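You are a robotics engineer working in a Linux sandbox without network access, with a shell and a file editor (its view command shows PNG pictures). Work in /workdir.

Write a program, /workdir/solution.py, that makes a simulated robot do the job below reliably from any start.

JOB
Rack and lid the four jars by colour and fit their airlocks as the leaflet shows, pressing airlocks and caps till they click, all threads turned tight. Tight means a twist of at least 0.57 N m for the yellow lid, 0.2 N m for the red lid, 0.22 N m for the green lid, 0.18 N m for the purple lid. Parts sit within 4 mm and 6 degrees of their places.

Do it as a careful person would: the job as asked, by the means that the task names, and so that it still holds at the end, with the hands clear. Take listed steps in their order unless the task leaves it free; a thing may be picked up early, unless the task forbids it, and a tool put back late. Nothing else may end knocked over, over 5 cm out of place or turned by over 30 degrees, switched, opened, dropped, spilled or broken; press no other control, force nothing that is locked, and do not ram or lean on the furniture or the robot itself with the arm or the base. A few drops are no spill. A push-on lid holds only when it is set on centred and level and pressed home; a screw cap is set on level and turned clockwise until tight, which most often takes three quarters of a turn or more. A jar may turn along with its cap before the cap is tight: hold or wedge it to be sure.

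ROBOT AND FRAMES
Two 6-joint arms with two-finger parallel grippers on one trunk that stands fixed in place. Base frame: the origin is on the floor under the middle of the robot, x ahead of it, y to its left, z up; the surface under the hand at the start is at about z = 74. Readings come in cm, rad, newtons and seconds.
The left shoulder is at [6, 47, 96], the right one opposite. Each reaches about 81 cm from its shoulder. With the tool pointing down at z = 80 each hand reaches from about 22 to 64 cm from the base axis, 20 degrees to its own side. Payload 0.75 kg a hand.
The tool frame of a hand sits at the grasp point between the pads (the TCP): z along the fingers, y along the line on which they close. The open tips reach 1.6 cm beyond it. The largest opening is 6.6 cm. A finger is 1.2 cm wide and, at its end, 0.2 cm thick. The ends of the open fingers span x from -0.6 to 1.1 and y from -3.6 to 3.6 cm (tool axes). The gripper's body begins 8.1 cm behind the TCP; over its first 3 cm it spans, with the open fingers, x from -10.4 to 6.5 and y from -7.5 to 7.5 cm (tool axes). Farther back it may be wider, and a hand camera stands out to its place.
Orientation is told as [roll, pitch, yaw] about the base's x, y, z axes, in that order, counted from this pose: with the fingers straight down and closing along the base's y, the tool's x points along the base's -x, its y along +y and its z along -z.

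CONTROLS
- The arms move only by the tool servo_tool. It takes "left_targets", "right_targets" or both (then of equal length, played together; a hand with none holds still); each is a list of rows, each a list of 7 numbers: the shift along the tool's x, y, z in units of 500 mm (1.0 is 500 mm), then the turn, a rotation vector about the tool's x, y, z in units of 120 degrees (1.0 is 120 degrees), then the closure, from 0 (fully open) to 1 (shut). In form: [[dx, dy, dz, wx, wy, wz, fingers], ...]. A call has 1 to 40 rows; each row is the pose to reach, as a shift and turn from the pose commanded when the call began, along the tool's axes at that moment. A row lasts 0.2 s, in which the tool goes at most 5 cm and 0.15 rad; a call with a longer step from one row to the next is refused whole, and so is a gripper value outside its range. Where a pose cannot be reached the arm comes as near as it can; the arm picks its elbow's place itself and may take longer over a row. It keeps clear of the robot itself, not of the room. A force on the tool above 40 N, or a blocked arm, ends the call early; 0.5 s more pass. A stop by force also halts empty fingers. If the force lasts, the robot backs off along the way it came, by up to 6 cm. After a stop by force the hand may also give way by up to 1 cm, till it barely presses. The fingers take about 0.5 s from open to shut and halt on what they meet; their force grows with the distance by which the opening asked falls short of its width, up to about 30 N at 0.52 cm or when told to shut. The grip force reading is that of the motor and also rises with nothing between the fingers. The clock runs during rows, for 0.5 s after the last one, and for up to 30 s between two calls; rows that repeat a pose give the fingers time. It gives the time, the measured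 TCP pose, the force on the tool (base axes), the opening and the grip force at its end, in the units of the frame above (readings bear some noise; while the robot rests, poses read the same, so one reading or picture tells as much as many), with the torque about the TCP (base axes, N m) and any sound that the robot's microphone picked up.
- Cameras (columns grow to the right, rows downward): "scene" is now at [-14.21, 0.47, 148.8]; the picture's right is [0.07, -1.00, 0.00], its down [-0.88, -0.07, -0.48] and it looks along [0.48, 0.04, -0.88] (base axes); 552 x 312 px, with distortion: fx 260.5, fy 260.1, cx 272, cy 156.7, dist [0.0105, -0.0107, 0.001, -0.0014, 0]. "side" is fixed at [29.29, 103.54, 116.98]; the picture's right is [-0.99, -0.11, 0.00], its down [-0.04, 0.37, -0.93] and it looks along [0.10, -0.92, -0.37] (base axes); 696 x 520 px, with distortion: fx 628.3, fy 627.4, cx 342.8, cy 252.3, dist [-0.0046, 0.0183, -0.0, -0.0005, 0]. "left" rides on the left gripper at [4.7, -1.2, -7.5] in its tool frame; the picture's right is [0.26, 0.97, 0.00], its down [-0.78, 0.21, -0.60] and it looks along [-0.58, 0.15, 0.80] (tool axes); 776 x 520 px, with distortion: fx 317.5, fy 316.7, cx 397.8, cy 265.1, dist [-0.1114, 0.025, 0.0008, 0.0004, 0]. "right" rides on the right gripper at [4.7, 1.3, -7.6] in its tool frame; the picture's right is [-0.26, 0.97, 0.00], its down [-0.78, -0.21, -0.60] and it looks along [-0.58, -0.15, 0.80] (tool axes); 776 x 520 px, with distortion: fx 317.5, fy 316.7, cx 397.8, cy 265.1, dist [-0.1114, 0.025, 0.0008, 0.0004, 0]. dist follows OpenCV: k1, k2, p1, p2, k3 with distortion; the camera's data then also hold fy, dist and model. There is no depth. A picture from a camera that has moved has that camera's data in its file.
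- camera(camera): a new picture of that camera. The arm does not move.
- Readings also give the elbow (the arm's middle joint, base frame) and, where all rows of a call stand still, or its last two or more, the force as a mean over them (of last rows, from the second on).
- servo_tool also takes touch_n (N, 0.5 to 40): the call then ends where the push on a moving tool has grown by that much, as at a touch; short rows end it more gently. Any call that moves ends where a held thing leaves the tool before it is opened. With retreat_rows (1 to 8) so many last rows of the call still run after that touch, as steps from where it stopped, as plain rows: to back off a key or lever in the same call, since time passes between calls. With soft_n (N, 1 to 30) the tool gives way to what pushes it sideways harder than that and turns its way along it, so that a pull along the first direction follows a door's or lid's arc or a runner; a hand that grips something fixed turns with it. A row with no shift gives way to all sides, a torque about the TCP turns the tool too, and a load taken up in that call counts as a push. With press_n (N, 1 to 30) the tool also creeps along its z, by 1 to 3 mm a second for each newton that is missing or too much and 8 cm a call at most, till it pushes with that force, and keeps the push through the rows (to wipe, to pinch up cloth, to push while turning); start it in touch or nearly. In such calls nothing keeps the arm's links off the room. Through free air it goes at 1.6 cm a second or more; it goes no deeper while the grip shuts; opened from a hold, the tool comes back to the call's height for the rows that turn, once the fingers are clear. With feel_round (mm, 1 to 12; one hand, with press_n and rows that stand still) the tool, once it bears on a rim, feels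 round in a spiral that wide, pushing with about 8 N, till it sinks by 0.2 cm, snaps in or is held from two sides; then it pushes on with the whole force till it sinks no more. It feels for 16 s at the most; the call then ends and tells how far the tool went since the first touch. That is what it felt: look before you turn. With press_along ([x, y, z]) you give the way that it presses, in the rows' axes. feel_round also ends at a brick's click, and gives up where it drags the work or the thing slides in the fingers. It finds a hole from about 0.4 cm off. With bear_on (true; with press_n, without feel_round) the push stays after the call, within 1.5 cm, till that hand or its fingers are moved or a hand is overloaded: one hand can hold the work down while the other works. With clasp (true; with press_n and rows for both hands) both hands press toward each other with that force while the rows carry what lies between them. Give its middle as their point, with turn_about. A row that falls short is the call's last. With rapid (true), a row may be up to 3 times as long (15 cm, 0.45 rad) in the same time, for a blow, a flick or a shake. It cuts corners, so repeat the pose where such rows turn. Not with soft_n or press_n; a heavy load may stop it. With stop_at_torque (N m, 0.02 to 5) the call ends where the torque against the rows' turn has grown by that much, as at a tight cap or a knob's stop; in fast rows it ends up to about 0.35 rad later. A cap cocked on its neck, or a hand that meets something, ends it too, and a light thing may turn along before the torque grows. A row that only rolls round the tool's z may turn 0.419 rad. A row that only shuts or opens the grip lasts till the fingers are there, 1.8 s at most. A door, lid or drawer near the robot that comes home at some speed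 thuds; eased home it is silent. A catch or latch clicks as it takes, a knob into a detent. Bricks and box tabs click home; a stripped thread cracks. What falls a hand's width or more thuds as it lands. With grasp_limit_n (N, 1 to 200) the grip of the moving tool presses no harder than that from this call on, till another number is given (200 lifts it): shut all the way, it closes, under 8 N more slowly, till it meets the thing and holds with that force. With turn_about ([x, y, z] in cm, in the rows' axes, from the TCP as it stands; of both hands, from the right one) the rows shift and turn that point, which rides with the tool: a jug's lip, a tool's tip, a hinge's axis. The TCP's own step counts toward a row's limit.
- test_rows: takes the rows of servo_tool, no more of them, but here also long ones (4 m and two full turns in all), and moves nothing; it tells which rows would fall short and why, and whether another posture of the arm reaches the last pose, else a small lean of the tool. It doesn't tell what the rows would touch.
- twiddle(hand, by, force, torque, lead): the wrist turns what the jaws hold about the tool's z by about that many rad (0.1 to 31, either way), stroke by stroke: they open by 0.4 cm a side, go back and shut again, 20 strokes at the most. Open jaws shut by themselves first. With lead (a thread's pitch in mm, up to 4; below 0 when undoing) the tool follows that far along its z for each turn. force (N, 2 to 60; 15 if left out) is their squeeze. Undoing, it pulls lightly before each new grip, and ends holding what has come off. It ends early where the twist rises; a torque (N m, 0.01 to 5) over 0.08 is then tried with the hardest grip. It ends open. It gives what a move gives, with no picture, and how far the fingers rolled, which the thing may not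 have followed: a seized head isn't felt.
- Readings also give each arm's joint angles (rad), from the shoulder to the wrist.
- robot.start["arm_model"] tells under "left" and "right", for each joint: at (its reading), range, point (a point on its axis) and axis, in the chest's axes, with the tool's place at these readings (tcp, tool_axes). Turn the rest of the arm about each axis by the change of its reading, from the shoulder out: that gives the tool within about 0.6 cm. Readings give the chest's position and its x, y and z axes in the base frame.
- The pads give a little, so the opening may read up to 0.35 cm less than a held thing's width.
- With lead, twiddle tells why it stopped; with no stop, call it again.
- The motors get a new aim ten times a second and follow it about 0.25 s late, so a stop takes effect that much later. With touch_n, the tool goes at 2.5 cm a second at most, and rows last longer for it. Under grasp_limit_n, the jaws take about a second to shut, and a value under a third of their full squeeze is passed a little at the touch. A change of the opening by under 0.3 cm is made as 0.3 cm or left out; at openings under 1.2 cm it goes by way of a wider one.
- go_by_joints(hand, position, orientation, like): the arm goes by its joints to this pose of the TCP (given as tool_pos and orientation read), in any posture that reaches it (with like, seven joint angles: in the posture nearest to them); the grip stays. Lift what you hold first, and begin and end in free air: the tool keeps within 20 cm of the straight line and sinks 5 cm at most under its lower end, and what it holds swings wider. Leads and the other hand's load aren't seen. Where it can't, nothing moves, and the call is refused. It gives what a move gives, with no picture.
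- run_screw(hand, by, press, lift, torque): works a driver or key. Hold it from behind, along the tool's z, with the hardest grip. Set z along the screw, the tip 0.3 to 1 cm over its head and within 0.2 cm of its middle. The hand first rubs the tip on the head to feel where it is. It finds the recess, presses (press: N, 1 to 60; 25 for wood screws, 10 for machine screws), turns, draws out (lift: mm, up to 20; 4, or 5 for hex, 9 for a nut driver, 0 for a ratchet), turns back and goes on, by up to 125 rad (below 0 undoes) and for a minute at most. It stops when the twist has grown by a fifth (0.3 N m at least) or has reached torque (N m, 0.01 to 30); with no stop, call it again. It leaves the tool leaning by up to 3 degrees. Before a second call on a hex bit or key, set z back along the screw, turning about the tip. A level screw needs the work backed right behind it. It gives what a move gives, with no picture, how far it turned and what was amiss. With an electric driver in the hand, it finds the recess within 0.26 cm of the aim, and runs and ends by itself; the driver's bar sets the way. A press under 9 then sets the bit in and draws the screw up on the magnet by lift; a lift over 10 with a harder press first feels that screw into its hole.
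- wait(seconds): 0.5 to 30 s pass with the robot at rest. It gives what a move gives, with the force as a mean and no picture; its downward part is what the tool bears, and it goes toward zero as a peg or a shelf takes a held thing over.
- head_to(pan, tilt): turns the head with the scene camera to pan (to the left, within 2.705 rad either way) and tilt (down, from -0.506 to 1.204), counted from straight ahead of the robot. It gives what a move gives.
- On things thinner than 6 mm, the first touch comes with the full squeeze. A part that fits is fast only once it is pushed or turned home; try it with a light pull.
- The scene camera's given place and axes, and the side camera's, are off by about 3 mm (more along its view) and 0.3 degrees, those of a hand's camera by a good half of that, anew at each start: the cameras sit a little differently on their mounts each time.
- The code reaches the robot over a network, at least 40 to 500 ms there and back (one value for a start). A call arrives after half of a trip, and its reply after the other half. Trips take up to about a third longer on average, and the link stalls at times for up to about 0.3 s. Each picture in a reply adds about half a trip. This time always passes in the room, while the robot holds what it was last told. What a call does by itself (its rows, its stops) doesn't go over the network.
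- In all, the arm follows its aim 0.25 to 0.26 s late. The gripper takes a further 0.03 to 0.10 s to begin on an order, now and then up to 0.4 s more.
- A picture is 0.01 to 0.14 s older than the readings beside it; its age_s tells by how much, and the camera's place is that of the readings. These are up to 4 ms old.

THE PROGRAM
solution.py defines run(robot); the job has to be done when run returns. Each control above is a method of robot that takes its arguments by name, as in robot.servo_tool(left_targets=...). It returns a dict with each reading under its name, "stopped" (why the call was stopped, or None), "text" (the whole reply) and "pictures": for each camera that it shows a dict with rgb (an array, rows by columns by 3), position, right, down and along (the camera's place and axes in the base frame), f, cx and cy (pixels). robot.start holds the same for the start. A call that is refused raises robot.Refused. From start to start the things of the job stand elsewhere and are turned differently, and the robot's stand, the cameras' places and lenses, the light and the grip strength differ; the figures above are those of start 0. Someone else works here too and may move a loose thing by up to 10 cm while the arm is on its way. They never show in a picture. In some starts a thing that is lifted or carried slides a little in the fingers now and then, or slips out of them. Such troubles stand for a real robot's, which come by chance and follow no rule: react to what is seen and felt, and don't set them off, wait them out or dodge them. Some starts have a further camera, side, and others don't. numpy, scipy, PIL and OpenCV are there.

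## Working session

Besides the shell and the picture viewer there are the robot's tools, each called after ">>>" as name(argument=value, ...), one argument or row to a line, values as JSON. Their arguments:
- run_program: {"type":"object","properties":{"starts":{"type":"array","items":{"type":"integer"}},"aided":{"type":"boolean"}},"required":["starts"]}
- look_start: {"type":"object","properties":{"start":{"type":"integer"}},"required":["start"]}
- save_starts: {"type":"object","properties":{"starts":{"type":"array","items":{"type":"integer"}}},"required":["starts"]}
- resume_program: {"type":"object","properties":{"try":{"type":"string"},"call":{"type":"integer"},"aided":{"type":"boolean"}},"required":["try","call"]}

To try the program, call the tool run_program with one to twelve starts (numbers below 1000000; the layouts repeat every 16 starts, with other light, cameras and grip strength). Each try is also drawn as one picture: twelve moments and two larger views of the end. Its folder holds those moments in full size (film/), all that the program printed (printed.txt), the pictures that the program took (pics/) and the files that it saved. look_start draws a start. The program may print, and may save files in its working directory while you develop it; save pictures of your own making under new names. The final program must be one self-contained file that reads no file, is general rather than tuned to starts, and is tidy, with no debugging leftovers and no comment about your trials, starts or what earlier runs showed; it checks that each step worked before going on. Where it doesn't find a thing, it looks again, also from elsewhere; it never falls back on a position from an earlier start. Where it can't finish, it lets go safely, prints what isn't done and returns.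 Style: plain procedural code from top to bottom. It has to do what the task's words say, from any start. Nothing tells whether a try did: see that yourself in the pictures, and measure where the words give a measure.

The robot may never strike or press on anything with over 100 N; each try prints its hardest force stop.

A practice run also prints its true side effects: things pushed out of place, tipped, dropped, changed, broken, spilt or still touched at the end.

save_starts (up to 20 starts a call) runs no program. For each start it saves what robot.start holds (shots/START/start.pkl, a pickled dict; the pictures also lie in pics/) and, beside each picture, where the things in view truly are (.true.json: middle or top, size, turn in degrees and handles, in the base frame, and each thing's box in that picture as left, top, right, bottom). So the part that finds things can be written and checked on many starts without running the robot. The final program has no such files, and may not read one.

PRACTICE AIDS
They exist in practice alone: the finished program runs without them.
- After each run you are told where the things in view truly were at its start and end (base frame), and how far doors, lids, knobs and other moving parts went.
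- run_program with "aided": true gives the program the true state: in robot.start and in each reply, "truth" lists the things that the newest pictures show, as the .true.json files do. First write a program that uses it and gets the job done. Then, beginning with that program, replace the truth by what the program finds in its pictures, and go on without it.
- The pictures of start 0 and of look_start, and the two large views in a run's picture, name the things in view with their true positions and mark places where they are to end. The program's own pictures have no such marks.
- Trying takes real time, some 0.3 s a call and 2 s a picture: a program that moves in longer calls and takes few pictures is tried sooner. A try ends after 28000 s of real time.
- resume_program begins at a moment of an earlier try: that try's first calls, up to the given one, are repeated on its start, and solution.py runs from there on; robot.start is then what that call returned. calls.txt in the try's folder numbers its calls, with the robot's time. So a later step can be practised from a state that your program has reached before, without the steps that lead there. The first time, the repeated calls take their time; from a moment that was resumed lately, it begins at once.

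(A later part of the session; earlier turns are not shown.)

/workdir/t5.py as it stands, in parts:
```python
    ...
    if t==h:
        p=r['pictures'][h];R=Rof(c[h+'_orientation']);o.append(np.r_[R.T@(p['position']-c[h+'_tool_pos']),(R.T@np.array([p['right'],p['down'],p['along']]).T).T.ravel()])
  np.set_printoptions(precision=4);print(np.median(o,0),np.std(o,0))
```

View /workdir/v/a.png

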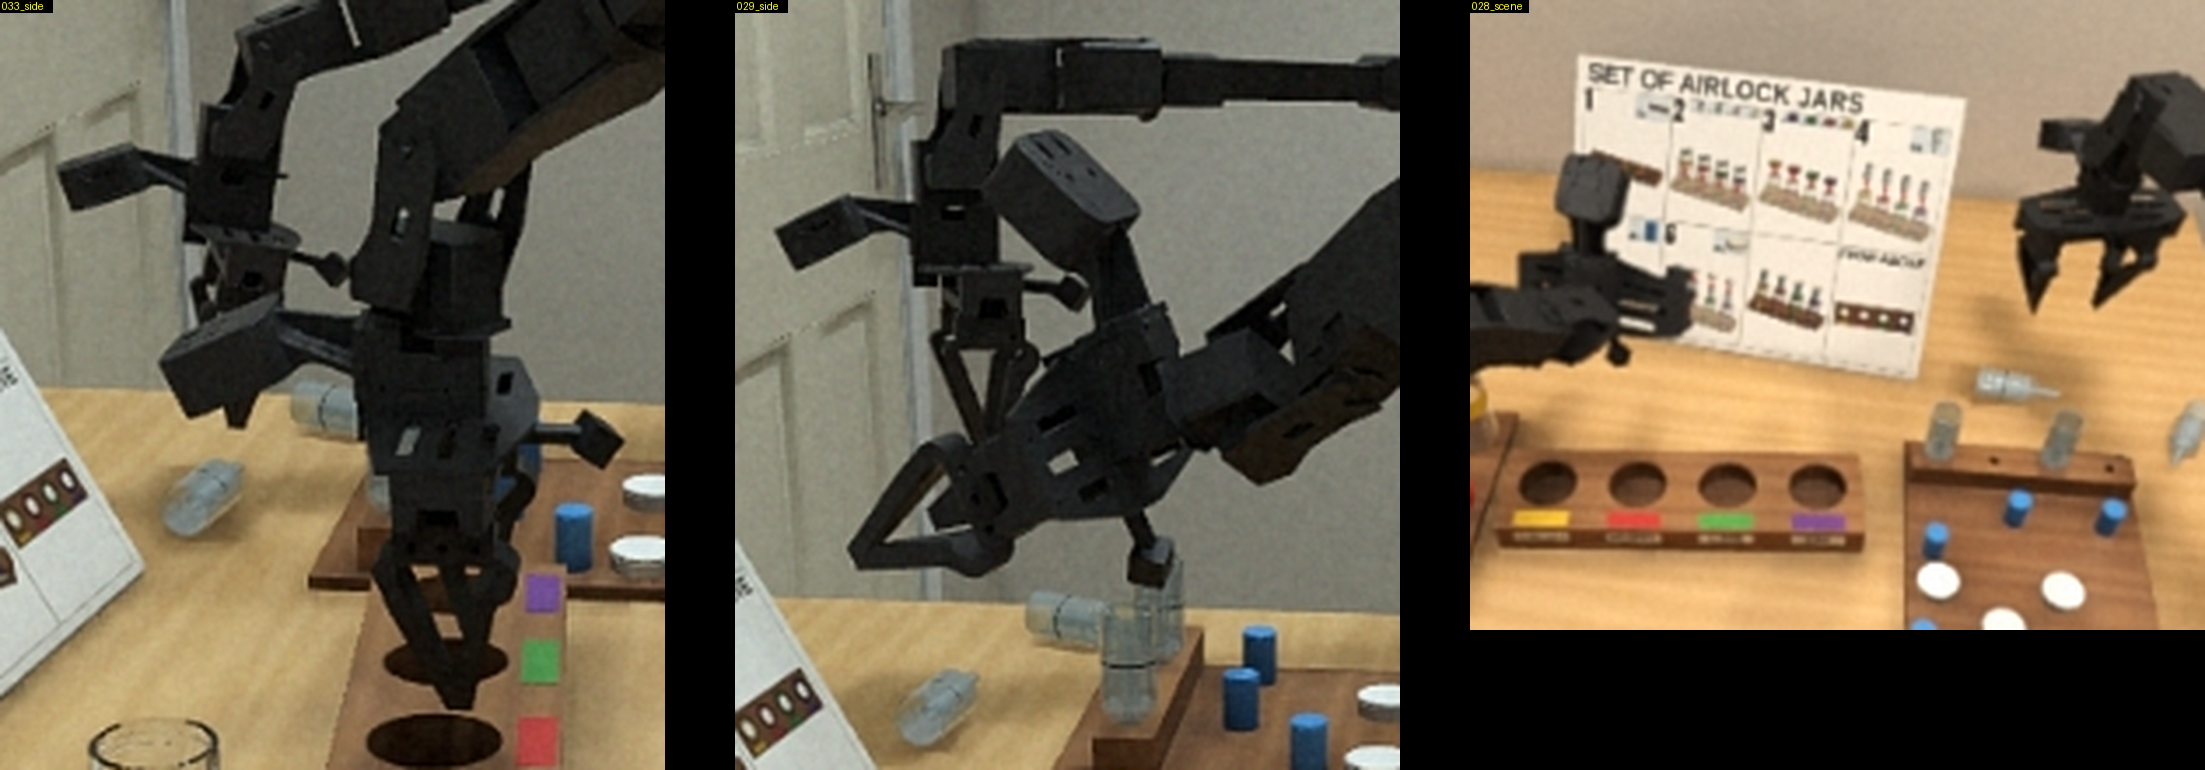

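```bash
cd /workdir; cat > src/a_basics.py <<'E'
"""Racks four jars by colour, screws their lids on and fits airlocks, floats and dust caps.

Lengths are in cm, angles in rad. A pose is a 4 x 4 matrix in the base frame.
"""
import cv2
import numpy as np

UP = np.array([0.0, 0.0, 1.0])
DEG = np.pi / 180
HANDS = ("left", "right")
OTHER = {"left": "right", "right": "left"}
COLOURS = ("yellow", "red", "green", "purple")
TABLE_Z = 74.0


# ---------------------------------------------------------------- geometry

def unit(v):
    v = np.asarray(v, float)
    return v / (np.linalg.norm(v, axis=-1, keepdims=True) + 1e-12)


def norm(v):
    return np.linalg.norm(v, axis=-1)


def turn(vector):
    return cv2.Rodrigues(np.asarray(vector, float))[0]


def turn_vector(rotation):
    sine = np.array([rotation[2, 1] - rotation[1, 2], rotation[0, 2] - rotation[2, 0],
                     rotation[1, 0] - rotation[0, 1]]) / 2
    cosine = (np.trace(rotation) - 1) / 2
    if cosine < -0.99:
        return cv2.Rodrigues(np.ascontiguousarray(rotation))[0].ravel()
    return unit(sine) * np.arctan2(norm(sine), cosine)


def angle_between(a, b):
    return np.arctan2(norm(np.cross(a, b)), np.dot(a, b))


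def turn_onto(a, b):
    """The shortest rotation that takes direction a to direction b."""
    axis = np.cross(a, b)
    if norm(axis) < 1e-6:
        axis = np.cross(a, [0.6, 0.8, 0.01])
    return turn(unit(axis) * angle_between(a, b))


def pose(position, rotation=None):
    result = np.eye(4)
    result[:3, 3] = position
    if rotation is not None:
        result[:3, :3] = rotation
    return result


def inverse(frame):
    return pose(-frame[:3, :3].T @ frame[:3, 3], frame[:3, :3].T)


def to_outer(frame, points):
    return np.asarray(points) @ frame[:3, :3].T + frame[:3, 3]


def to_inner(frame, points):
    return (np.asarray(points) - frame[:3, 3]) @ frame[:3, :3]


def shifted(frame, shift):
    return pose(frame[:3, 3] + shift, frame[:3, :3])


def nudged(frame, step):
    """The frame after a shift step[:3] and a turn step[3:] about its own origin."""
    return pose(frame[:3, 3] + step[:3], turn(step[3:]) @ frame[:3, :3])


def step_between(a, b):
    return np.r_[b[:3, 3] - a[:3, 3], turn_vector(b[:3, :3] @ a[:3, :3].T)]


def turned_about(frame, point, vector):
    rotation = turn(vector)
    return pose(point + rotation @ (frame[:3, 3] - point), rotation @ frame[:3, :3])


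def ramp(value, low, high):
    return np.clip((value - low) / (high - low), 0, 1)


# ---------------------------------------------------------------- the arms' kinematics

TOOL_DOWN = np.diag([-1.0, 1.0, -1.0])
SHOULDER = {"left": np.array([6.0, 47.0, 96.0]), "right": np.array([6.0, -47.0, 96.0])}
JOINT_SIGN = {"left": np.array([-1, 1, 1, -1, 1, -1]), "right": np.ones(6)}
JOINT_AXIS = (2, 1, 1, 2, 1, 2)
LINKS = np.array([[0, 0, 0], [5.95, 0, 30], [0, 0, 20], [0, 0, 10], [0, 0, 10.48], [0, 0, 9.5]])
JOINT_LOW = np.array([-3.054, -1.815, 0.035, -3.054, -1.833, -3.054])
JOINT_HIGH = np.array([3.054, 1.222, 3.107, 3.054, 2.199, 3.054])


def arm_chain(hand, angles):
    """The tool's pose, and a point on and the direction of each joint's axis."""
    point, rotation, points, axes = SHOULDER[hand], np.eye(3), [], []
    for angle, axis, link in zip(angles, JOINT_AXIS, LINKS):
        points.append(point)
        axes.append(rotation[:, axis])
        rotation = rotation @ turn(np.eye(3)[axis] * angle)
        point = point + rotation @ link
    return pose(point, rotation), np.array(points), np.array(axes)


def tool_at(hand, angles):
    return arm_chain(hand, angles)[0]


def jacobian(hand, angles):
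    tool, points, axes = arm_chain(hand, angles)
    return np.r_[np.cross(axes, tool[:3, 3] - points).T, axes.T]


def angles_for(hand, tools):
    """Joint angles (elbow up, wrist bent down) for one or many tool poses; nan where out of reach."""
    upper, fore, bend = np.hypot(5.95, 30), 30.0, np.arctan2(5.95, 30)
    wrist = tools[..., :3, 3] - 19.98 * tools[..., :3, 2] - SHOULDER[hand]
    cosine = (norm(wrist) ** 2 - upper ** 2 - fore ** 2) / (2 * upper * fore)
    elbow = np.arccos(np.where(abs(cosine) <= 1, cosine, np.nan))
    waist = np.arctan2(wrist[..., 1], wrist[..., 0])
    lift = (np.arctan2(norm(wrist[..., :2]), wrist[..., 2])
            - np.arctan2(fore * np.sin(elbow), upper + fore * cosine))
    pitch = lift + elbow
    out = np.stack([np.cos(waist), np.sin(waist), 0 * waist], -1)
    forearm = np.stack([out * np.cos(pitch)[..., None] - UP * np.sin(pitch)[..., None], np.cross(UP, out),
                        out * np.sin(pitch)[..., None] + UP * np.cos(pitch)[..., None]], -2)
    m = forearm @ tools[..., :3, :3]
    return np.stack([waist, lift - bend, elbow + bend, np.arctan2(m[..., 1, 2], m[..., 0, 2]),
                     np.arccos(np.clip(m[..., 2, 2], -1, 1)), np.arctan2(m[..., 2, 1], -m[..., 2, 0])], -1)


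def read_pose(reading, hand):
    roll, pitch, yaw = reading[hand + "_orientation"]
    rotation = turn([0, 0, yaw]) @ turn([0, pitch, 0]) @ turn([roll, 0, 0]) @ TOOL_DOWN
    return pose(reading[hand + "_tool_pos"], rotation)


def read_angles(reading, hand):
    return np.array(reading[hand + "_joint angles"])[[0, 1, 3, 4, 5, 6]] * JOINT_SIGN[hand]
E
cat > src/b_shapes.py <<'E'


# ---------------------------------------------------------------- what the things look like
# A shape has its origin in its middle and its z along its axis. An edge point is a row of
# position, tangent, the normals of the two faces that meet there, the direction out of the
# marked region, the cue when it is an outline, the cue when both faces show, and its own number.

CUES = ("none", "own", "crease", "darker", "brighter", "line", "pale line", "greyer", "hole") + COLOURS
CUE = {name: number for number, name in enumerate(CUES)}
SOCKET_X = dict(zip(COLOURS, (-13.5, -4.5, 4.5, 13.5)))
SOCKET_Y = 0.6


def edge_rows(points, tangents, face_a, face_b, outward, outline, inner):
    columns = np.broadcast_arrays(points, tangents, face_a, face_b, outward)
    return np.hstack([*columns, np.tile([CUE[outline], CUE[inner]], (len(points), 1))])


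def ring(radius, z, face_a, face_b, outward, outline, inner, count=36, x=0.0, y=0.0):
    """A circular edge; faces and outward are given as (radial, axial)."""
    angle = np.arange(count) * 2 * np.pi / count
    radial = np.c_[np.cos(angle), np.sin(angle), 0 * angle]
    a, b, out = (radial * v[0] + UP * v[1] for v in (face_a, face_b, outward))
    return edge_rows(radial * radius + [x, y, z], np.cross(UP, radial), a, b, out, outline, inner)


def straight(start, end, face_a, face_b, outward, outline, inner, spacing):
    count = max(2, int(norm(end - start) / spacing))
    points = start + np.outer((np.arange(count) + 1) / (count + 1), end - start)
    return edge_rows(points, unit(end - start), face_a, face_b, outward, outline, inner)


def rectangle_sides(middle, half_x, half_y):
    for out in np.array([[1.0, 0, 0], [0, 1, 0], [-1, 0, 0], [0, -1, 0]]):
        centre, along = middle + out * [half_x, half_y, 0], np.cross(UP, out) * [half_x, half_y, 0]
        yield centre - along, centre + along, out


def wooden_top(middle, half_x, half_y):
    return [straight(a, b, UP, out, out - UP, "darker", "brighter", 1.2)
            for a, b, out in rectangle_sides(np.array(middle), half_x, half_y)]


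def drum_edges(radius, low, high):
    return [ring(radius, high, (0, 1), (1, 0), (1, -1), "own", "crease"),
            ring(radius, low, (0, -1), (1, 0), (1, 1), "own", "none")]


def rack_edges():
    edges = wooden_top([0, 0, 1.8], 18, 5)
    for colour, x in SOCKET_X.items():
        edges.append(ring(2.95, 1.8, (0, 1), (0, 1), (1, 0), "none", "darker", 24, x, SOCKET_Y))
        edges += [straight(a, b, UP, UP, out, "none", colour, 0.7)
                  for a, b, out in rectangle_sides(np.array([x, -3.8, 1.82]), 2.6, 0.9)]
    return edges


def shape(edges, flanks=(), drums=(), boxes=()):
    """flanks: (radius, z, radius, z, cue); drums: (radius, low, high); boxes: (middle, half sizes)."""
    rows = np.vstack([np.c_[edge, np.full(len(edge), number)] for number, edge in enumerate(edges)])
    radius = max([drum[0] for drum in drums] + [norm(box[1][:2]) for box in boxes])
    half = max([drum[2] for drum in drums] + [box[1][2] for box in boxes[:1]])
    return {"edges": rows, "flanks": flanks, "drums": drums, "boxes": boxes, "radius": radius, "half": half}


SHAPES = {
    "rack": shape(rack_edges(), boxes=[([0, 0, 0], [18, 5, 1.8])]),
    "board": shape(wooden_top([0, 0, 0.5], 11.6, 12.8), boxes=[([0, 0, 0], [11.6, 12.8, 0.5])]),
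    "holder": shape(wooden_top([0, 0, 0.5], 11.6, 12.8), boxes=[([0, 0, 0], [11.6, 12.8, 0.5]), ([0, 9.1, 2], [11, 1.6, 1.5])]),
    "jar": shape([ring(2.82, 1.9, (1, 0), (1, 0), (0, 1), "none", "own", 48),
                  ring(2.82, 0.1, (1, 0), (1, 0), (0, -1), "none", "own", 48),
                  ring(2.15, 5.45, (0, 0), (0, 0), (1, 0), "none", "line")],
                 flanks=[(2.82, 0.2, 2.82, 1.8, "own")], drums=[(2.8, -5.5, 3.4), (2.3, 3.4, 5.5)]),
    "lid": shape(drum_edges(2.6, -0.95, 0.65)
                 + [ring(1.0, 0.95, (0, 1), (1, 0), (1, 0), "hole", "none", 24),
                    ring(1.0, 0.65, (0, 1), (1, 0), (1, -1), "none", "hole", 24)],
                 flanks=[(2.6, -0.85, 2.6, 0.55, "own")], drums=[(2.6, -0.95, 0.65), (1.0, 0.65, 0.95)]),
    "airlock": shape([ring(1.6, 1.9, (1, 0), (1, 0), (0, 1), "none", "line", 48),
                      ring(1.6, 4.5, (0, 1), (1, 0), (1, -1), "greyer", "none"),
                      ring(1.53, 4.5, (0, 1), (0, 1), (1, 0), "none", "pale line"),
                      ring(0.35, -4.5, (0, -1), (1, 0), (1, 1), "greyer", "none", 12)],
                     flanks=[(1.6, -0.6, 1.6, 4.3, "greyer"), (0.8, -1.9, 1.6, -0.8, "greyer"),
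                             (0.35, -4.4, 0.47, -2.0, "greyer")],
                     drums=[(1.6, -0.9, 4.5), (1.0, -1.8, -0.9), (0.4, -4.5, -1.8)]),
    "float": shape(drum_edges(1.1, -1.7, 1.7), flanks=[(1.1, -1.6, 1.1, 1.6, "own")], drums=[(1.1, -1.7, 1.7)]),
    "cap": shape(drum_edges(1.9, -0.6, 0.6), flanks=[(1.9, -0.5, 1.9, 0.5, "own")], drums=[(1.9, -0.6, 0.6)]),
}
SEE_THROUGH = ("jar", "airlock")

# One finger as two convex pieces: x, distance outward from its tip's inner face, z.
FINGER = (np.array([[0.85, 0, 1.9], [-0.2, 0, 1.8], [0.85, 0.25, 1.9], [-2.1, 0.65, -5.2], [2.0, 0.5, -3.6],
                    [2.0, 2.3, -3.6], [-2.1, 3.0, -5.2]]),
          np.array([[2.0, 0.5, -3.6], [2.0, 2.3, -3.6], [2.65, 0.65, -4.7], [2.65, 3.0, -4.7], [2.6, 3.2, -5.6],
                    [1.9, 3.4, -7.3], [1.9, 0.75, -7.3], [-2.1, 0.65, -5.2], [-2.1, 0.75, -7.3]]))
E
cat > src/c_vision.py <<'E'


# ---------------------------------------------------------------- pictures

def make_view(picture):
    """The picture with its lens and with its camera's frame as the robot tells it."""
    left, _, right = np.linalg.svd(np.array([picture["right"], picture["down"], picture["along"]]).T)
    rgb = cv2.GaussianBlur(np.asarray(picture["rgb"], np.float32), (0, 0), 0.7)
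    lens = (picture["f"], picture.get("fy", picture["f"]), picture["cx"], picture["cy"],
            *picture.get("dist", np.zeros(5))[:4])
    return {"rgb": rgb, "lens": lens, "frame": pose(picture["position"], left @ right),
            "hidden": np.zeros(rgb.shape[:2], np.uint8)}


def project(view, points):
    """Pixels of points; points behind the camera fall far outside the picture."""
    fx, fy, cx, cy, k1, k2, p1, p2 = view["lens"]
    inner = to_inner(view["frame"], points)
    depth = np.maximum(inner[..., 2], 0.25 * norm(inner[..., :2]) + 1e-6)
    x, y = inner[..., 0] / depth, inner[..., 1] / depth
    r2 = x * x + y * y
    gain = 1 + k1 * r2 + k2 * r2 * r2
    return np.stack([fx * (x * gain + 2 * p1 * x * y + p2 * (r2 + 2 * x * x)) + cx,
                     fy * (y * gain + 2 * p2 * x * y + p1 * (r2 + 2 * y * y)) + cy], -1)


def sight_lines(view, pixels):
    fx, fy, cx, cy = view["lens"][:4]
    flat = cv2.undistortPoints(np.asarray(pixels, float).reshape(-1, 1, 2),
                               np.array([[fx, 0, cx], [0, fy, cy], [0, 0, 1]]), np.array(view["lens"][4:]))
    lines = unit(np.c_[flat.reshape(-1, 2), np.ones(len(flat))]) @ view["frame"][:3, :3].T
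    return lines.reshape(np.shape(pixels)[:-1] + (3,))


def point_at_height(view, pixels, z):
    lines, eye = sight_lines(view, pixels), view["frame"][:3, 3]
    return eye + lines * ((z - eye[2]) / np.minimum(lines[..., 2:], -1e-3))


def in_sight(view, pixels, border=3):
    height, width = view["hidden"].shape
    x, y = np.rint(np.clip(pixels, -1, 9999)).astype(int).T
    inside = (x >= border) & (x < width - border) & (y >= border) & (y < height - border)
    return (inside & (view["hidden"][np.clip(y, 0, height - 1), np.clip(x, 0, width - 1)] == 0)).T


def sample(image, pixels):
    flat = np.asarray(pixels, np.float32).reshape(len(pixels), -1, 2)
    values = cv2.remap(image, flat[..., 0], flat[..., 1], cv2.INTER_LINEAR, borderMode=cv2.BORDER_REPLICATE)
    return values.reshape(np.shape(pixels)[:-1] + image.shape[2:])


def hide_fingers(view, tool, opening):
    blend = np.linspace(0, 1, 5)[:, None, None, None]
    for side in (-1, 1):
        for piece in FINGER:
            corners = (piece + [0, opening / 2, 0]) * [1, side, 1]
            points = (corners[:, None] * blend + corners[None] * (1 - blend)).reshape(-1, 3)
            pixels = np.clip(project(view, to_outer(tool, points)), -3000, 3000)
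            cv2.fillConvexPoly(view["hidden"], cv2.convexHull(pixels.astype(np.int32)), 1)
    near = cv2.dilate(view["hidden"], np.ones((25, 25), np.uint8)) > 0
    core = cv2.erode(view["hidden"], np.ones((13, 13), np.uint8)) > 0
    black = (view["rgb"].max(2) < 75) & (np.ptp(view["rgb"], axis=2) < 28)
    view["hidden"] = cv2.dilate((core | (near & black)).astype(np.uint8), np.ones((7, 7), np.uint8))


def chroma(rgb):
    logs = np.log(rgb + 8)
    return logs[..., 0] - logs[..., 1], logs[..., 2] - logs[..., 1]


def likeness(rgb, colour):
    """How well pixels match a part's colour, from 0 to 1."""
    red, blue = chroma(rgb)
    if colour == "yellow":
        return ramp(-red - blue, 0.28, 0.44) * ramp(red, -0.05, 0.03)
    if colour == "red":
        return ramp(red + blue, 0.1, 0.3) * ramp(-blue, -0.15, -0.05) * ramp(red, 0.2, 0.35)
    if colour == "green":
        return ramp(-red, 0.03, 0.15) * ramp(-blue, 0.08, 0.2)
    if colour == "purple":
        return ramp(red, 0.03, 0.13) * ramp(blue, 0.05, 0.2)
    if colour == "blue":
        return ramp(blue - red, 0.15, 0.35) * ramp(-red, 0.0, 0.1) * ramp(blue, -0.02, 0.06)
    grey = ramp(-np.hypot(red - 0.03, blue + 0.05), -0.3, -0.16)
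    return grey * (ramp(rgb[..., 1], 60, 110) if colour == "white" else ramp(rgb[..., 1], 45, 70))


# ---------------------------------------------------------------- matching shapes to edges

def outline_of(kind, frame, eye):
    """The edge points that face the eye: position, tangent, outward direction, cue, edge number."""
    rows, eye = SHAPES[kind]["edges"], to_inner(frame, eye)
    toward = unit(eye - rows[:, :3])
    a, b = ((rows[:, i:i + 3] * toward).sum(1) + (norm(rows[:, i:i + 3]) == 0) for i in (6, 9))
    is_outline = (np.maximum(a, b) > 0.03) & (np.minimum(a, b) < 0.03)
    cue = np.where(is_outline, rows[:, 15], np.where(np.minimum(a, b) > 0.15, rows[:, 16], 0))
    outward = np.where(is_outline[:, None], rows[:, 6:9] + rows[:, 9:12], rows[:, 12:15])
    found = [np.c_[rows[:, :6], outward, cue, rows[:, 17]][cue > 0]]
    for number, (r0, z0, r1, z1, flank_cue) in enumerate(SHAPES[kind]["flanks"]):
        cosine = (r0 + (r1 - r0) * (eye[2] - z0) / (z1 - z0)) / (norm(eye[:2]) + 1e-9)
        if abs(cosine) < 0.8:
            for side in (-1, 1):
                angle = np.arctan2(eye[1], eye[0]) + side * np.arccos(cosine)
                radial = np.array([np.cos(angle), np.sin(angle), 0])
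                line = straight(radial * r0 + UP * z0, radial * r1 + UP * z1, UP, UP, radial, flank_cue, "none", 0.33)
                found.append(np.c_[line[:, :6], line[:, 12:16], np.full(len(line), 100 + number)])
    found, rotation = np.vstack(found), frame[:3, :3].T
    return np.c_[to_outer(frame, found[:, :3]), found[:, 3:6] @ rotation, found[:, 6:9] @ rotation, found[:, 9:]]


def slab_span(start, way, low, high):
    way = np.where(abs(way) < 1e-9, 1e-9, way)
    a, b = (low - start) / way, (high - start) / way
    return np.minimum(a, b), np.maximum(a, b)


def blocks_sight(kind, frame, points, eye, grow):
    """Which of the points the thing hides from the eye."""
    start = to_inner(frame, points)
    way = to_inner(frame, eye) - start
    blocked = np.zeros(len(points), bool)
    for middle, half in SHAPES[kind]["boxes"]:
        enter, leave = slab_span(start - middle, way, -np.array(half) - grow, np.array(half) + grow)
        blocked |= np.maximum(enter.max(1), 0) < np.minimum(leave.min(1), 1)
    for radius, low, high in SHAPES[kind]["drums"]:
        enter, leave = slab_span(start[:, 2], way[:, 2], low - grow, high + grow)
        length2 = (way[:, :2] ** 2).sum(1) + 1e-9
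        nearest = -(start[:, :2] * way[:, :2]).sum(1) / length2
        room = (radius + grow) ** 2 - ((start[:, :2] + nearest[:, None] * way[:, :2]) ** 2).sum(1)
        half = np.sqrt(np.maximum(room, 0) / length2)
        blocked |= np.maximum(np.maximum(enter, nearest - half), 0) < np.minimum(np.minimum(leave, nearest + half), 1)
    return blocked


def visible_edges(view, thing, scene):
    """The thing's edge points that this picture can show, with their pixels and pixel gradients."""
    eye = view["frame"][:3, 3]
    rows = outline_of(thing["kind"], thing["pose"], eye)
    whole = max(len(rows), 1)
    rows = rows[in_sight(view, project(view, rows[:, :3]))]
    line = thing["pose"][:3, 3] - eye
    reach = np.hypot(SHAPES[thing["kind"]]["radius"], SHAPES[thing["kind"]]["half"])
    for other in scene:
        offset = other["pose"][:3, 3] - eye
        apart = norm(offset - line * np.clip(offset @ line / (line @ line), 0, 1))
        other_reach = np.hypot(SHAPES[other["kind"]]["radius"], SHAPES[other["kind"]]["half"])
        if len(rows) and other["name"] != thing["name"] and apart < reach + other_reach:
            lifted = rows[:, :3] + 0.5 * unit(eye - rows[:, :3])
            grow = -0.2 if SHAPES[other["kind"]]["boxes"] else 0.1
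            rows = rows[~blocks_sight(other["kind"], other["pose"], lifted, eye, grow)]
    if len(rows) and thing["kind"] in ("airlock", "holder"):
        rows = rows[~blocks_sight(thing["kind"], thing["pose"], rows[:, :3] + 0.8 * unit(eye - rows[:, :3]), eye, -0.1)]
    pixels = project(view, rows[:, :3])
    slopes = (project(view, rows[:, None, :3] + 0.01 * np.eye(3)) - pixels[:, None]) / 0.01
    tangent, outward = (np.einsum("nk,nkp->np", rows[:, i:i + 3], slopes) for i in (3, 6))
    normal = unit(tangent[:, ::-1] * [1, -1])
    normal *= np.where((normal * outward).sum(1) < 0, -1, 1)[:, None]
    return {"points": rows[:, :3], "pixels": pixels, "normal": normal, "cue": rows[:, 9].astype(int),
            "number": rows[:, 10].astype(int), "slope": np.einsum("nkp,np->nk", slopes, normal),
            "share": len(rows) / whole}


def cue_response(cue, colour, profile):
    """Along each profile: a strength that peaks on an edge, and how much that edge is of the sought sort."""
    inside, middle, outside = profile[:, :-6], profile[:, 3:-3], profile[:, 6:]
    if cue in ("line", "pale line"):
        weights = [-1 / 3] * 3 if cue == "line" else [0, 0, 1]
        a, m, b = inside @ weights, middle @ weights, outside @ weights
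        return 2 * m - a - b, ramp((m - np.maximum(a, b)) / (abs(a + b) / 2 + 10), 0.03, 0.15)
    strength = norm(profile[:, 4:-2] - profile[:, 2:-4])
    inside, outside = profile[:, 1:-5], profile[:, 5:-1]
    sharp = ramp(strength / (middle.mean(-1) + 25), 0.03, 0.16)
    lighter = np.log((inside.mean(-1) + 8) / (outside.mean(-1) + 8))
    if cue == "darker":
        fitting = ramp(-lighter, 0.02, 0.2)
    elif cue == "brighter":
        fitting = ramp(lighter, 0.02, 0.2)
    elif cue == "greyer":
        fitting = ramp(np.subtract(*chroma(outside)) - np.subtract(*chroma(inside)), 0.03, 0.16)
        fitting *= ramp(inside[..., 1], 40, 60)
    elif cue == "hole":
        fitting = ramp(-lighter, 0.1, 0.4) * likeness(outside, colour)
    elif cue == "crease":
        fitting = likeness(inside, colour) * likeness(outside, colour) * ramp(abs(lighter), 0.04, 0.2)
    else:
        colour = colour if cue == "own" else cue
        fitting = likeness(inside, colour) * (1 - 0.85 * likeness(profile[:, 6:], colour))
    return strength, sharp * fitting


def search_edges(view, edges, colour, reach):
    """Adds to each edge point its likeliest matches along the normal: offsets in pixels, and scores."""
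    steps = np.arange(-reach - 4, reach + 5)
    normal = edges["normal"]
    spots = edges["pixels"][:, None] + steps[:, None] * normal[:, None]
    along = (normal[:, ::-1] * [1, -1])[:, None]
    profile = sum(sample(view["rgb"], spots + k * along) for k in (-1, 0, 1)) / 3
    strength = np.zeros((len(normal), 2 * reach + 3))
    score = np.zeros_like(strength)
    for cue in np.unique(edges["cue"]):
        rows = edges["cue"] == cue
        strength[rows], score[rows] = cue_response(CUES[cue], colour, profile[rows])
    before, here, after = strength[:, :-2], strength[:, 1:-1], strength[:, 2:]
    score = score[:, 1:-1] * (here > before) * (here >= after) * in_sight(view, spots[:, 4:-4], 2)
    offset = steps[4:-4] + np.clip(0.5 * (after - before) / np.maximum(2 * here - before - after, 1e-6), -0.5, 0.5)
    best = np.argsort(0.002 * abs(offset) * (score > 0) - score, axis=1)[:, :3]
    edges["offset"] = np.take_along_axis(offset, best, 1)
    edges["score"] = np.take_along_axis(score, best, 1)
    return edges


def pose_slopes(edges, pivot):
    """Pixels that each edge point moves along its normal for a shift, and a turn about the pivot."""
    return np.c_[edges["slope"], np.cross(edges["points"] - pivot, edges["slope"])]


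def agreement(offset, score, moved, width):
    return score * np.exp(-0.5 * ((offset - moved[..., None]) / width) ** 2)


def solve_edges(slopes, offset, score, information, mean, width, noise):
    """The step that best lays the edge points on their matches, given a Gaussian belief about it.

    Matches are weighed softly within a width that shrinks. Also returns the points' weights and aims.
    """
    step = np.zeros(len(mean))
    for width in np.geomspace(width, max(0.4 * width, 0.9), 5):
        pull = agreement(offset, score, slopes @ step, width)
        total = pull.sum(1)
        aim = (pull * offset).sum(1) / (total + 1e-9)
        weight = total / (total + 0.25) / (noise ** 2 + (width - 0.9) ** 2)
        step = np.linalg.solve(information + slopes.T @ (slopes * weight[:, None]),
                               information @ mean + slopes.T @ (weight * aim))
    return step, weight, aim
E
cat > dev.py <<'E'
"""offline helpers"""
import glob,pickle,sys,json,time
import numpy as np, cv2
np.set_printoptions(precision=2,suppress=True,linewidth=190)
for _f in sorted(glob.glob('/workdir/src/[a-j]_*.py')): exec(compile(open(_f).read(),_f,'exec'),globals())
def from_truth(T):
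    out=[]
    for i,t in enumerate(T):
        w=t['name'].split();k=w[-1]
        R=turn([0,0,t['yaw']*DEG]) if k=='rack' else np.eye(3)
        out.append({'name':f'{k}{i}','kind':k,'colour':w[0],'pose':pose(t['centre'],R),'tilt':t['tilt']})
    return out
def draw(view,things,scene=None,sc=2,mask=True):
    im=cv2.resize(view['rgb'].astype(np.uint8),None,fx=sc,fy=sc,interpolation=cv2.INTER_CUBIC)
    if mask:
        cs,_=cv2.findContours(cv2.resize(view['hidden'],None,fx=sc,fy=sc),cv2.RETR_LIST,cv2.CHAIN_APPROX_NONE);cv2.drawContours(im,cs,-1,(90,90,255),1)
    for t in things:
        e=visible_edges(view,t,scene if scene is not None else things)
        if not len(e['pixels']): continue
        search_edges(view,e,t['colour'],3);g=agreement(e['offset'],e['score'],np.zeros(len(e['pixels'])),1.2).max(1)
        for p,a in zip(e['pixels'],g): cv2.circle(im,tuple((((p+.5)*sc-.5)*16).astype(int)),16,(0,255,255) if a>.3 else (255,0,255),-1,cv2.LINE_AA,4)
    return im
def show(ims,cols=2,name='a'):
    h=max(i.shape[0] for i in ims);w=max(i.shape[1] for i in ims);W=np.zeros((h*((len(ims)+cols-1)//cols),w*min(cols,len(ims)),3),np.uint8)
    for k,i in enumerate(ims): W[k//cols*h:k//cols*h+i.shape[0],k%cols*w:k%cols*w+i.shape[1]]=i
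    cv2.imwrite(f'/workdir/v/{name}.png',W[...,::-1])
E
cat > t7.py <<'E'
from dev import *
rng=np.random.default_rng(0)
def marks(things):
    P=[];C=[]
    for t in things:
        if t['kind']=='rack':
            for c,x in SOCKET_X.items():
                for d in(-1.6,1.6): P.append(to_outer(t['pose'],[x+d,-3.8,1.8]));C.append(c)
        elif t['kind'] in('lid','cap','float'): P.append(t['pose'][:3,3]);C.append(t['colour'])
    return np.array(P),np.array(C)
def coarse(view,tool,things):
    P,C=marks(things);sd=np.r_[.5,.5,.5,.05,.05,.05];mu=np.zeros(6);cov=np.diag(sd**2)
    M={c:likeness(view['rgb'],c).astype(np.float32)*(view['hidden']==0) for c in set(C)}
    for blur in(8,6,4,4):
        B={c:cv2.GaussianBlur(m,(0,0),blur) for c,m in M.items()}
        X=rng.multivariate_normal(mu,cov,1500)
        U=project(view,P[None]-X[:,None,:3]-np.cross(X[:,None,3:],(P-tool[:3,3])[None]))
        S=np.zeros(U.shape[:2])
        for c in B: S[:,C==c]=sample(B[c],U[:,C==c])
        S=np.where(in_sight(view,U),np.log(.05+S),-1.).sum(1)-.25*((X/sd)**2).sum(1)
        b=X[np.argsort(-S)[:40]];mu=b.mean(0);cov=np.cov(b.T)*1.2
    return mu
def locate(view,tool,things,co=True):
    mount=inverse(tool)@view['frame'];T=nudged(tool,coarse(view,tool,things)) if co else tool
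    use=[t for t in things if t['tilt']==0]
    for reach in(14,8,4,3):
        view['frame']=T@mount
        E=[(t,visible_edges(view,t,things)) for t in use];E=[(t,search_edges(view,e,t['colour'],reach)) for t,e in E if len(e['pixels'])]
        J=np.vstack([-pose_slopes(e,T[:3,3]) for t,e in E]);o=np.vstack([e['offset'] for t,e in E]);s=np.vstack([e['score']*(1 if t['kind'] not in SKIP else 0) for t,e in E])
        I=np.diag(1/np.r_[1,1,1,.1,.1,.1]**2)
        x,w,a=solve_edges(J,o,s,I,step_between(T,tool),reach/2,1);T=nudged(T,x)
    view['frame']=T@mount
    return T,(w>.4).sum(),(s.max(1)>0).sum(),np.sqrt(np.diag(np.linalg.inv(I+J.T@(J*w[:,None]))))
SKIP=('jar','airlock')
if __name__=='__main__':
  OUT=[];ims=[]
  for s in (0,7,9):
    L=pickle.load(open(f'runs/004_start{s}/log.pkl','rb'))
    for i,(h,r,c) in enumerate(L):
        if h not in HANDS: continue
        v=make_view(r['pictures'][h]);tool=read_pose(c,h);hide_fingers(v,tool,c[h+'_grip_width']);th=from_truth(r['truth'])
        T,n,m,sd=locate(v,tool,th);d=step_between(tool,T)
        OUT.append(dict(s=s,i=i,h=h,q=read_angles(c,h),tool=tool,T=T,n=n,m=m,sd=sd,cam=v['frame']))
        if s==7 and h=='left': print(s,i,h,d[:3],d[3:]/DEG,n,m,sd[:3],sd[3:]/DEG,read_angles(c,h))
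        if s==7 and len(ims)<2: ims.append(draw(v,th))
  show(ims,1);pickle.dump(OUT,open('v/poses.pkl','wb'))
E
time python3 t7.py
```

```text
7 5 left [-0.61 -0.79 -0.27] [ 2.08 -5.82 -4.88] 242 253 [0.07 0.04 0.02] [0.07 0.21 0.04] [-0.78  0.81  0.64 -0.05  1.81 -0.42]
7 9 left [-0.06 -0.45  0.16] [ 1.15 -4.28 -4.9 ] 273 288 [0.08 0.03 0.02] [0.07 0.21 0.03] [-0.78  0.81  0.62 -0.06  1.76 -0.45]
7 12 left [-0.11 -0.49  0.41] [ 3.8  -4.02 -6.31] 134 144 [0.15 0.13 0.06] [0.46 0.54 0.07] [-0.41  0.48  1.36 -0.01  1.42 -0.93]
7 17 left [-0.16 -0.19 -0.01] [ 1.7  -4.92 -5.58] 277 286 [0.07 0.02 0.05] [0.08 0.29 0.04] [-0.66  0.57  1.25 -0.28  1.19  0.53]
7 22 left [-0.07  0.14  0.36] [ 3.79 -3.52 -6.04] 613 651 [0.05 0.01 0.04] [0.04 0.14 0.02] [-0.27 -0.01  1.93 -0.24  0.99  1.33]
7 27 left [-0.04 -0.16 -0.09] [ 1.34 -4.67 -5.58] 284 310 [0.04 0.02 0.02] [0.05 0.15 0.03] [-0.67  0.58  1.21 -0.27  1.36 -0.27]
7 31 left [-0.11 -0.16 -0.12] [ 1.33 -4.86 -5.58] 307 332 [0.03 0.02 0.01] [0.05 0.13 0.02] [-0.68  0.58  1.24 -0.29  1.32 -0.26]
7 34 left [ 0.16 -0.32  0.31] [ 1.96 -2.8  -6.24] 160 171 [0.15 0.09 0.06] [0.27 0.48 0.06] [-0.5   0.53  1.26  0.12  1.69 -0.53]
7 39 left [-0.15 -0.76  0.71] [ 3.26 -3.45 -6.98] 64 64 [0.32 0.13 0.17] [0.41 0.93 0.25] [-0.67  0.34  1.52  0.33  1.03 -0.69]
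7 44 left [-0.18  0.18  0.29] [ 3.89 -4.   -5.96] 311 315 [0.08 0.05 0.06] [0.14 0.23 0.06] [-0.27 -0.15  2.13 -0.3   0.96  0.6 ]
7 49 left [ 0.28 -0.43  0.28] [ 0.76 -2.43 -6.8 ] 279 302 [0.04 0.03 0.04] [0.06 0.16 0.03] [-0.81  0.41  1.55  0.07  1.44  0.84]
7 53 left [ 0.23 -0.43  0.23] [ 0.73 -2.43 -6.8 ] 250 264 [0.04 0.03 0.04] [0.07 0.18 0.03] [-0.78  0.45  1.53  0.07  1.46  0.83]
7 56 left [ 0.17 -0.3   0.47] [ 2.76 -3.37 -6.77] 225 233 [0.11 0.05 0.04] [0.15 0.34 0.06] [-0.52  0.11  1.81  0.05  1.22 -0.45]
7 61 left [ 0.15 -0.42  0.31] [ 1.32 -2.98 -6.37] 454 483 [0.04 0.02 0.03] [0.04 0.13 0.02] [-0.74  0.48  1.32  0.08  1.47  0.95]
7 66 left [-0.21 -0.42  0.68] [ 4.59 -3.45 -6.85] 220 222 [0.09 0.04 0.13] [0.15 0.25 0.1 ] [-0.34 -0.34  2.33  0.2   0.7  -0.31]
7 71 left [-0.06 -0.24  0.26] [ 2.49 -4.19 -6.32] 103 105 [0.13 0.13 0.06] [0.44 0.49 0.14] [-0.54  0.42  1.46 -0.1   1.15  0.13]
7 75 left [-0.03 -0.23  0.3 ] [ 2.22 -4.03 -6.6 ] 100 102 [0.12 0.1  0.05] [0.34 0.46 0.14] [-0.58  0.45  1.43 -0.07  1.15  0.15]
7 78 left [ 0.01 -0.39  0.61] [ 2.83 -2.76 -6.96] 97 118 [0.16 0.09 0.07] [0.36 0.53 0.28] [-0.43  0.18  1.92  0.15  1.01  0.24]
7 83 left [-0.3  -0.24 -0.05] [ 1.06 -5.6  -5.89] 226 228 [0.05 0.06 0.05] [0.11 0.2  0.08] [-0.85  0.44  1.41 -0.23  1.13 -0.2 ]
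7 88 left [0.13 0.3  0.33] [ 2.57 -2.68 -6.86] 477 519 [0.05 0.02 0.06] [0.05 0.16 0.02] [-0.25 -0.04  2.09 -0.09  1.16  1.58]
7 93 left [-0.12 -0.34  0.37] [ 2.61 -4.06 -6.62] 425 470 [0.05 0.02 0.06] [0.08 0.18 0.03] [-0.59  0.25  1.68 -0.01  0.95  1.  ]
7 97 left [-0.13 -0.35  0.43] [ 2.72 -3.92 -6.72] 451 491 [0.04 0.02 0.04] [0.06 0.16 0.03] [-0.57  0.28  1.69 -0.01  0.93  0.97]
7 100 left [-0.4  -0.68  0.62] [ 3.83 -3.77 -7.15] 57 62 [0.15 0.06 0.17] [0.38 0.55 0.17] [-0.38  0.26  1.84  0.17  0.68  0.03]
7 105 left [-0.01 -0.6   0.18] [ 1.56 -3.24 -5.56] 194 200 [0.07 0.06 0.04] [0.19 0.25 0.05] [-0.72  0.83  0.72  0.1   1.86 -0.48]
7 110 left [ 0.22 -0.12  0.52] [ 3.12 -2.67 -6.85] 199 200 [0.1  0.1  0.07] [0.28 0.31 0.07] [-0.36 -0.04  2.01  0.1   1.23 -0.8 ]
7 115 left [-0.33  0.17 -0.32] [ 2.68 -4.84 -5.38] 347 366 [0.08 0.02 0.06] [0.08 0.32 0.04] [-0.35  0.41  1.55 -0.53  1.13  1.07]
7 119 left [-0.32  0.12 -0.34] [ 2.58 -4.88 -5.51] 350 374 [0.07 0.02 0.06] [0.08 0.3  0.04] [-0.35  0.41  1.57 -0.51  1.13  1.06]
7 122 left [-0.27 -0.62  0.5 ] [ 4.71 -4.18 -5.96] 100 102 [0.28 0.26 0.12] [0.81 0.82 0.1 ] [-0.34  0.38  1.42 -0.04  1.38 -0.86]
real	0m36.779s
user	0m34.655s
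sys	0m1.373s
```

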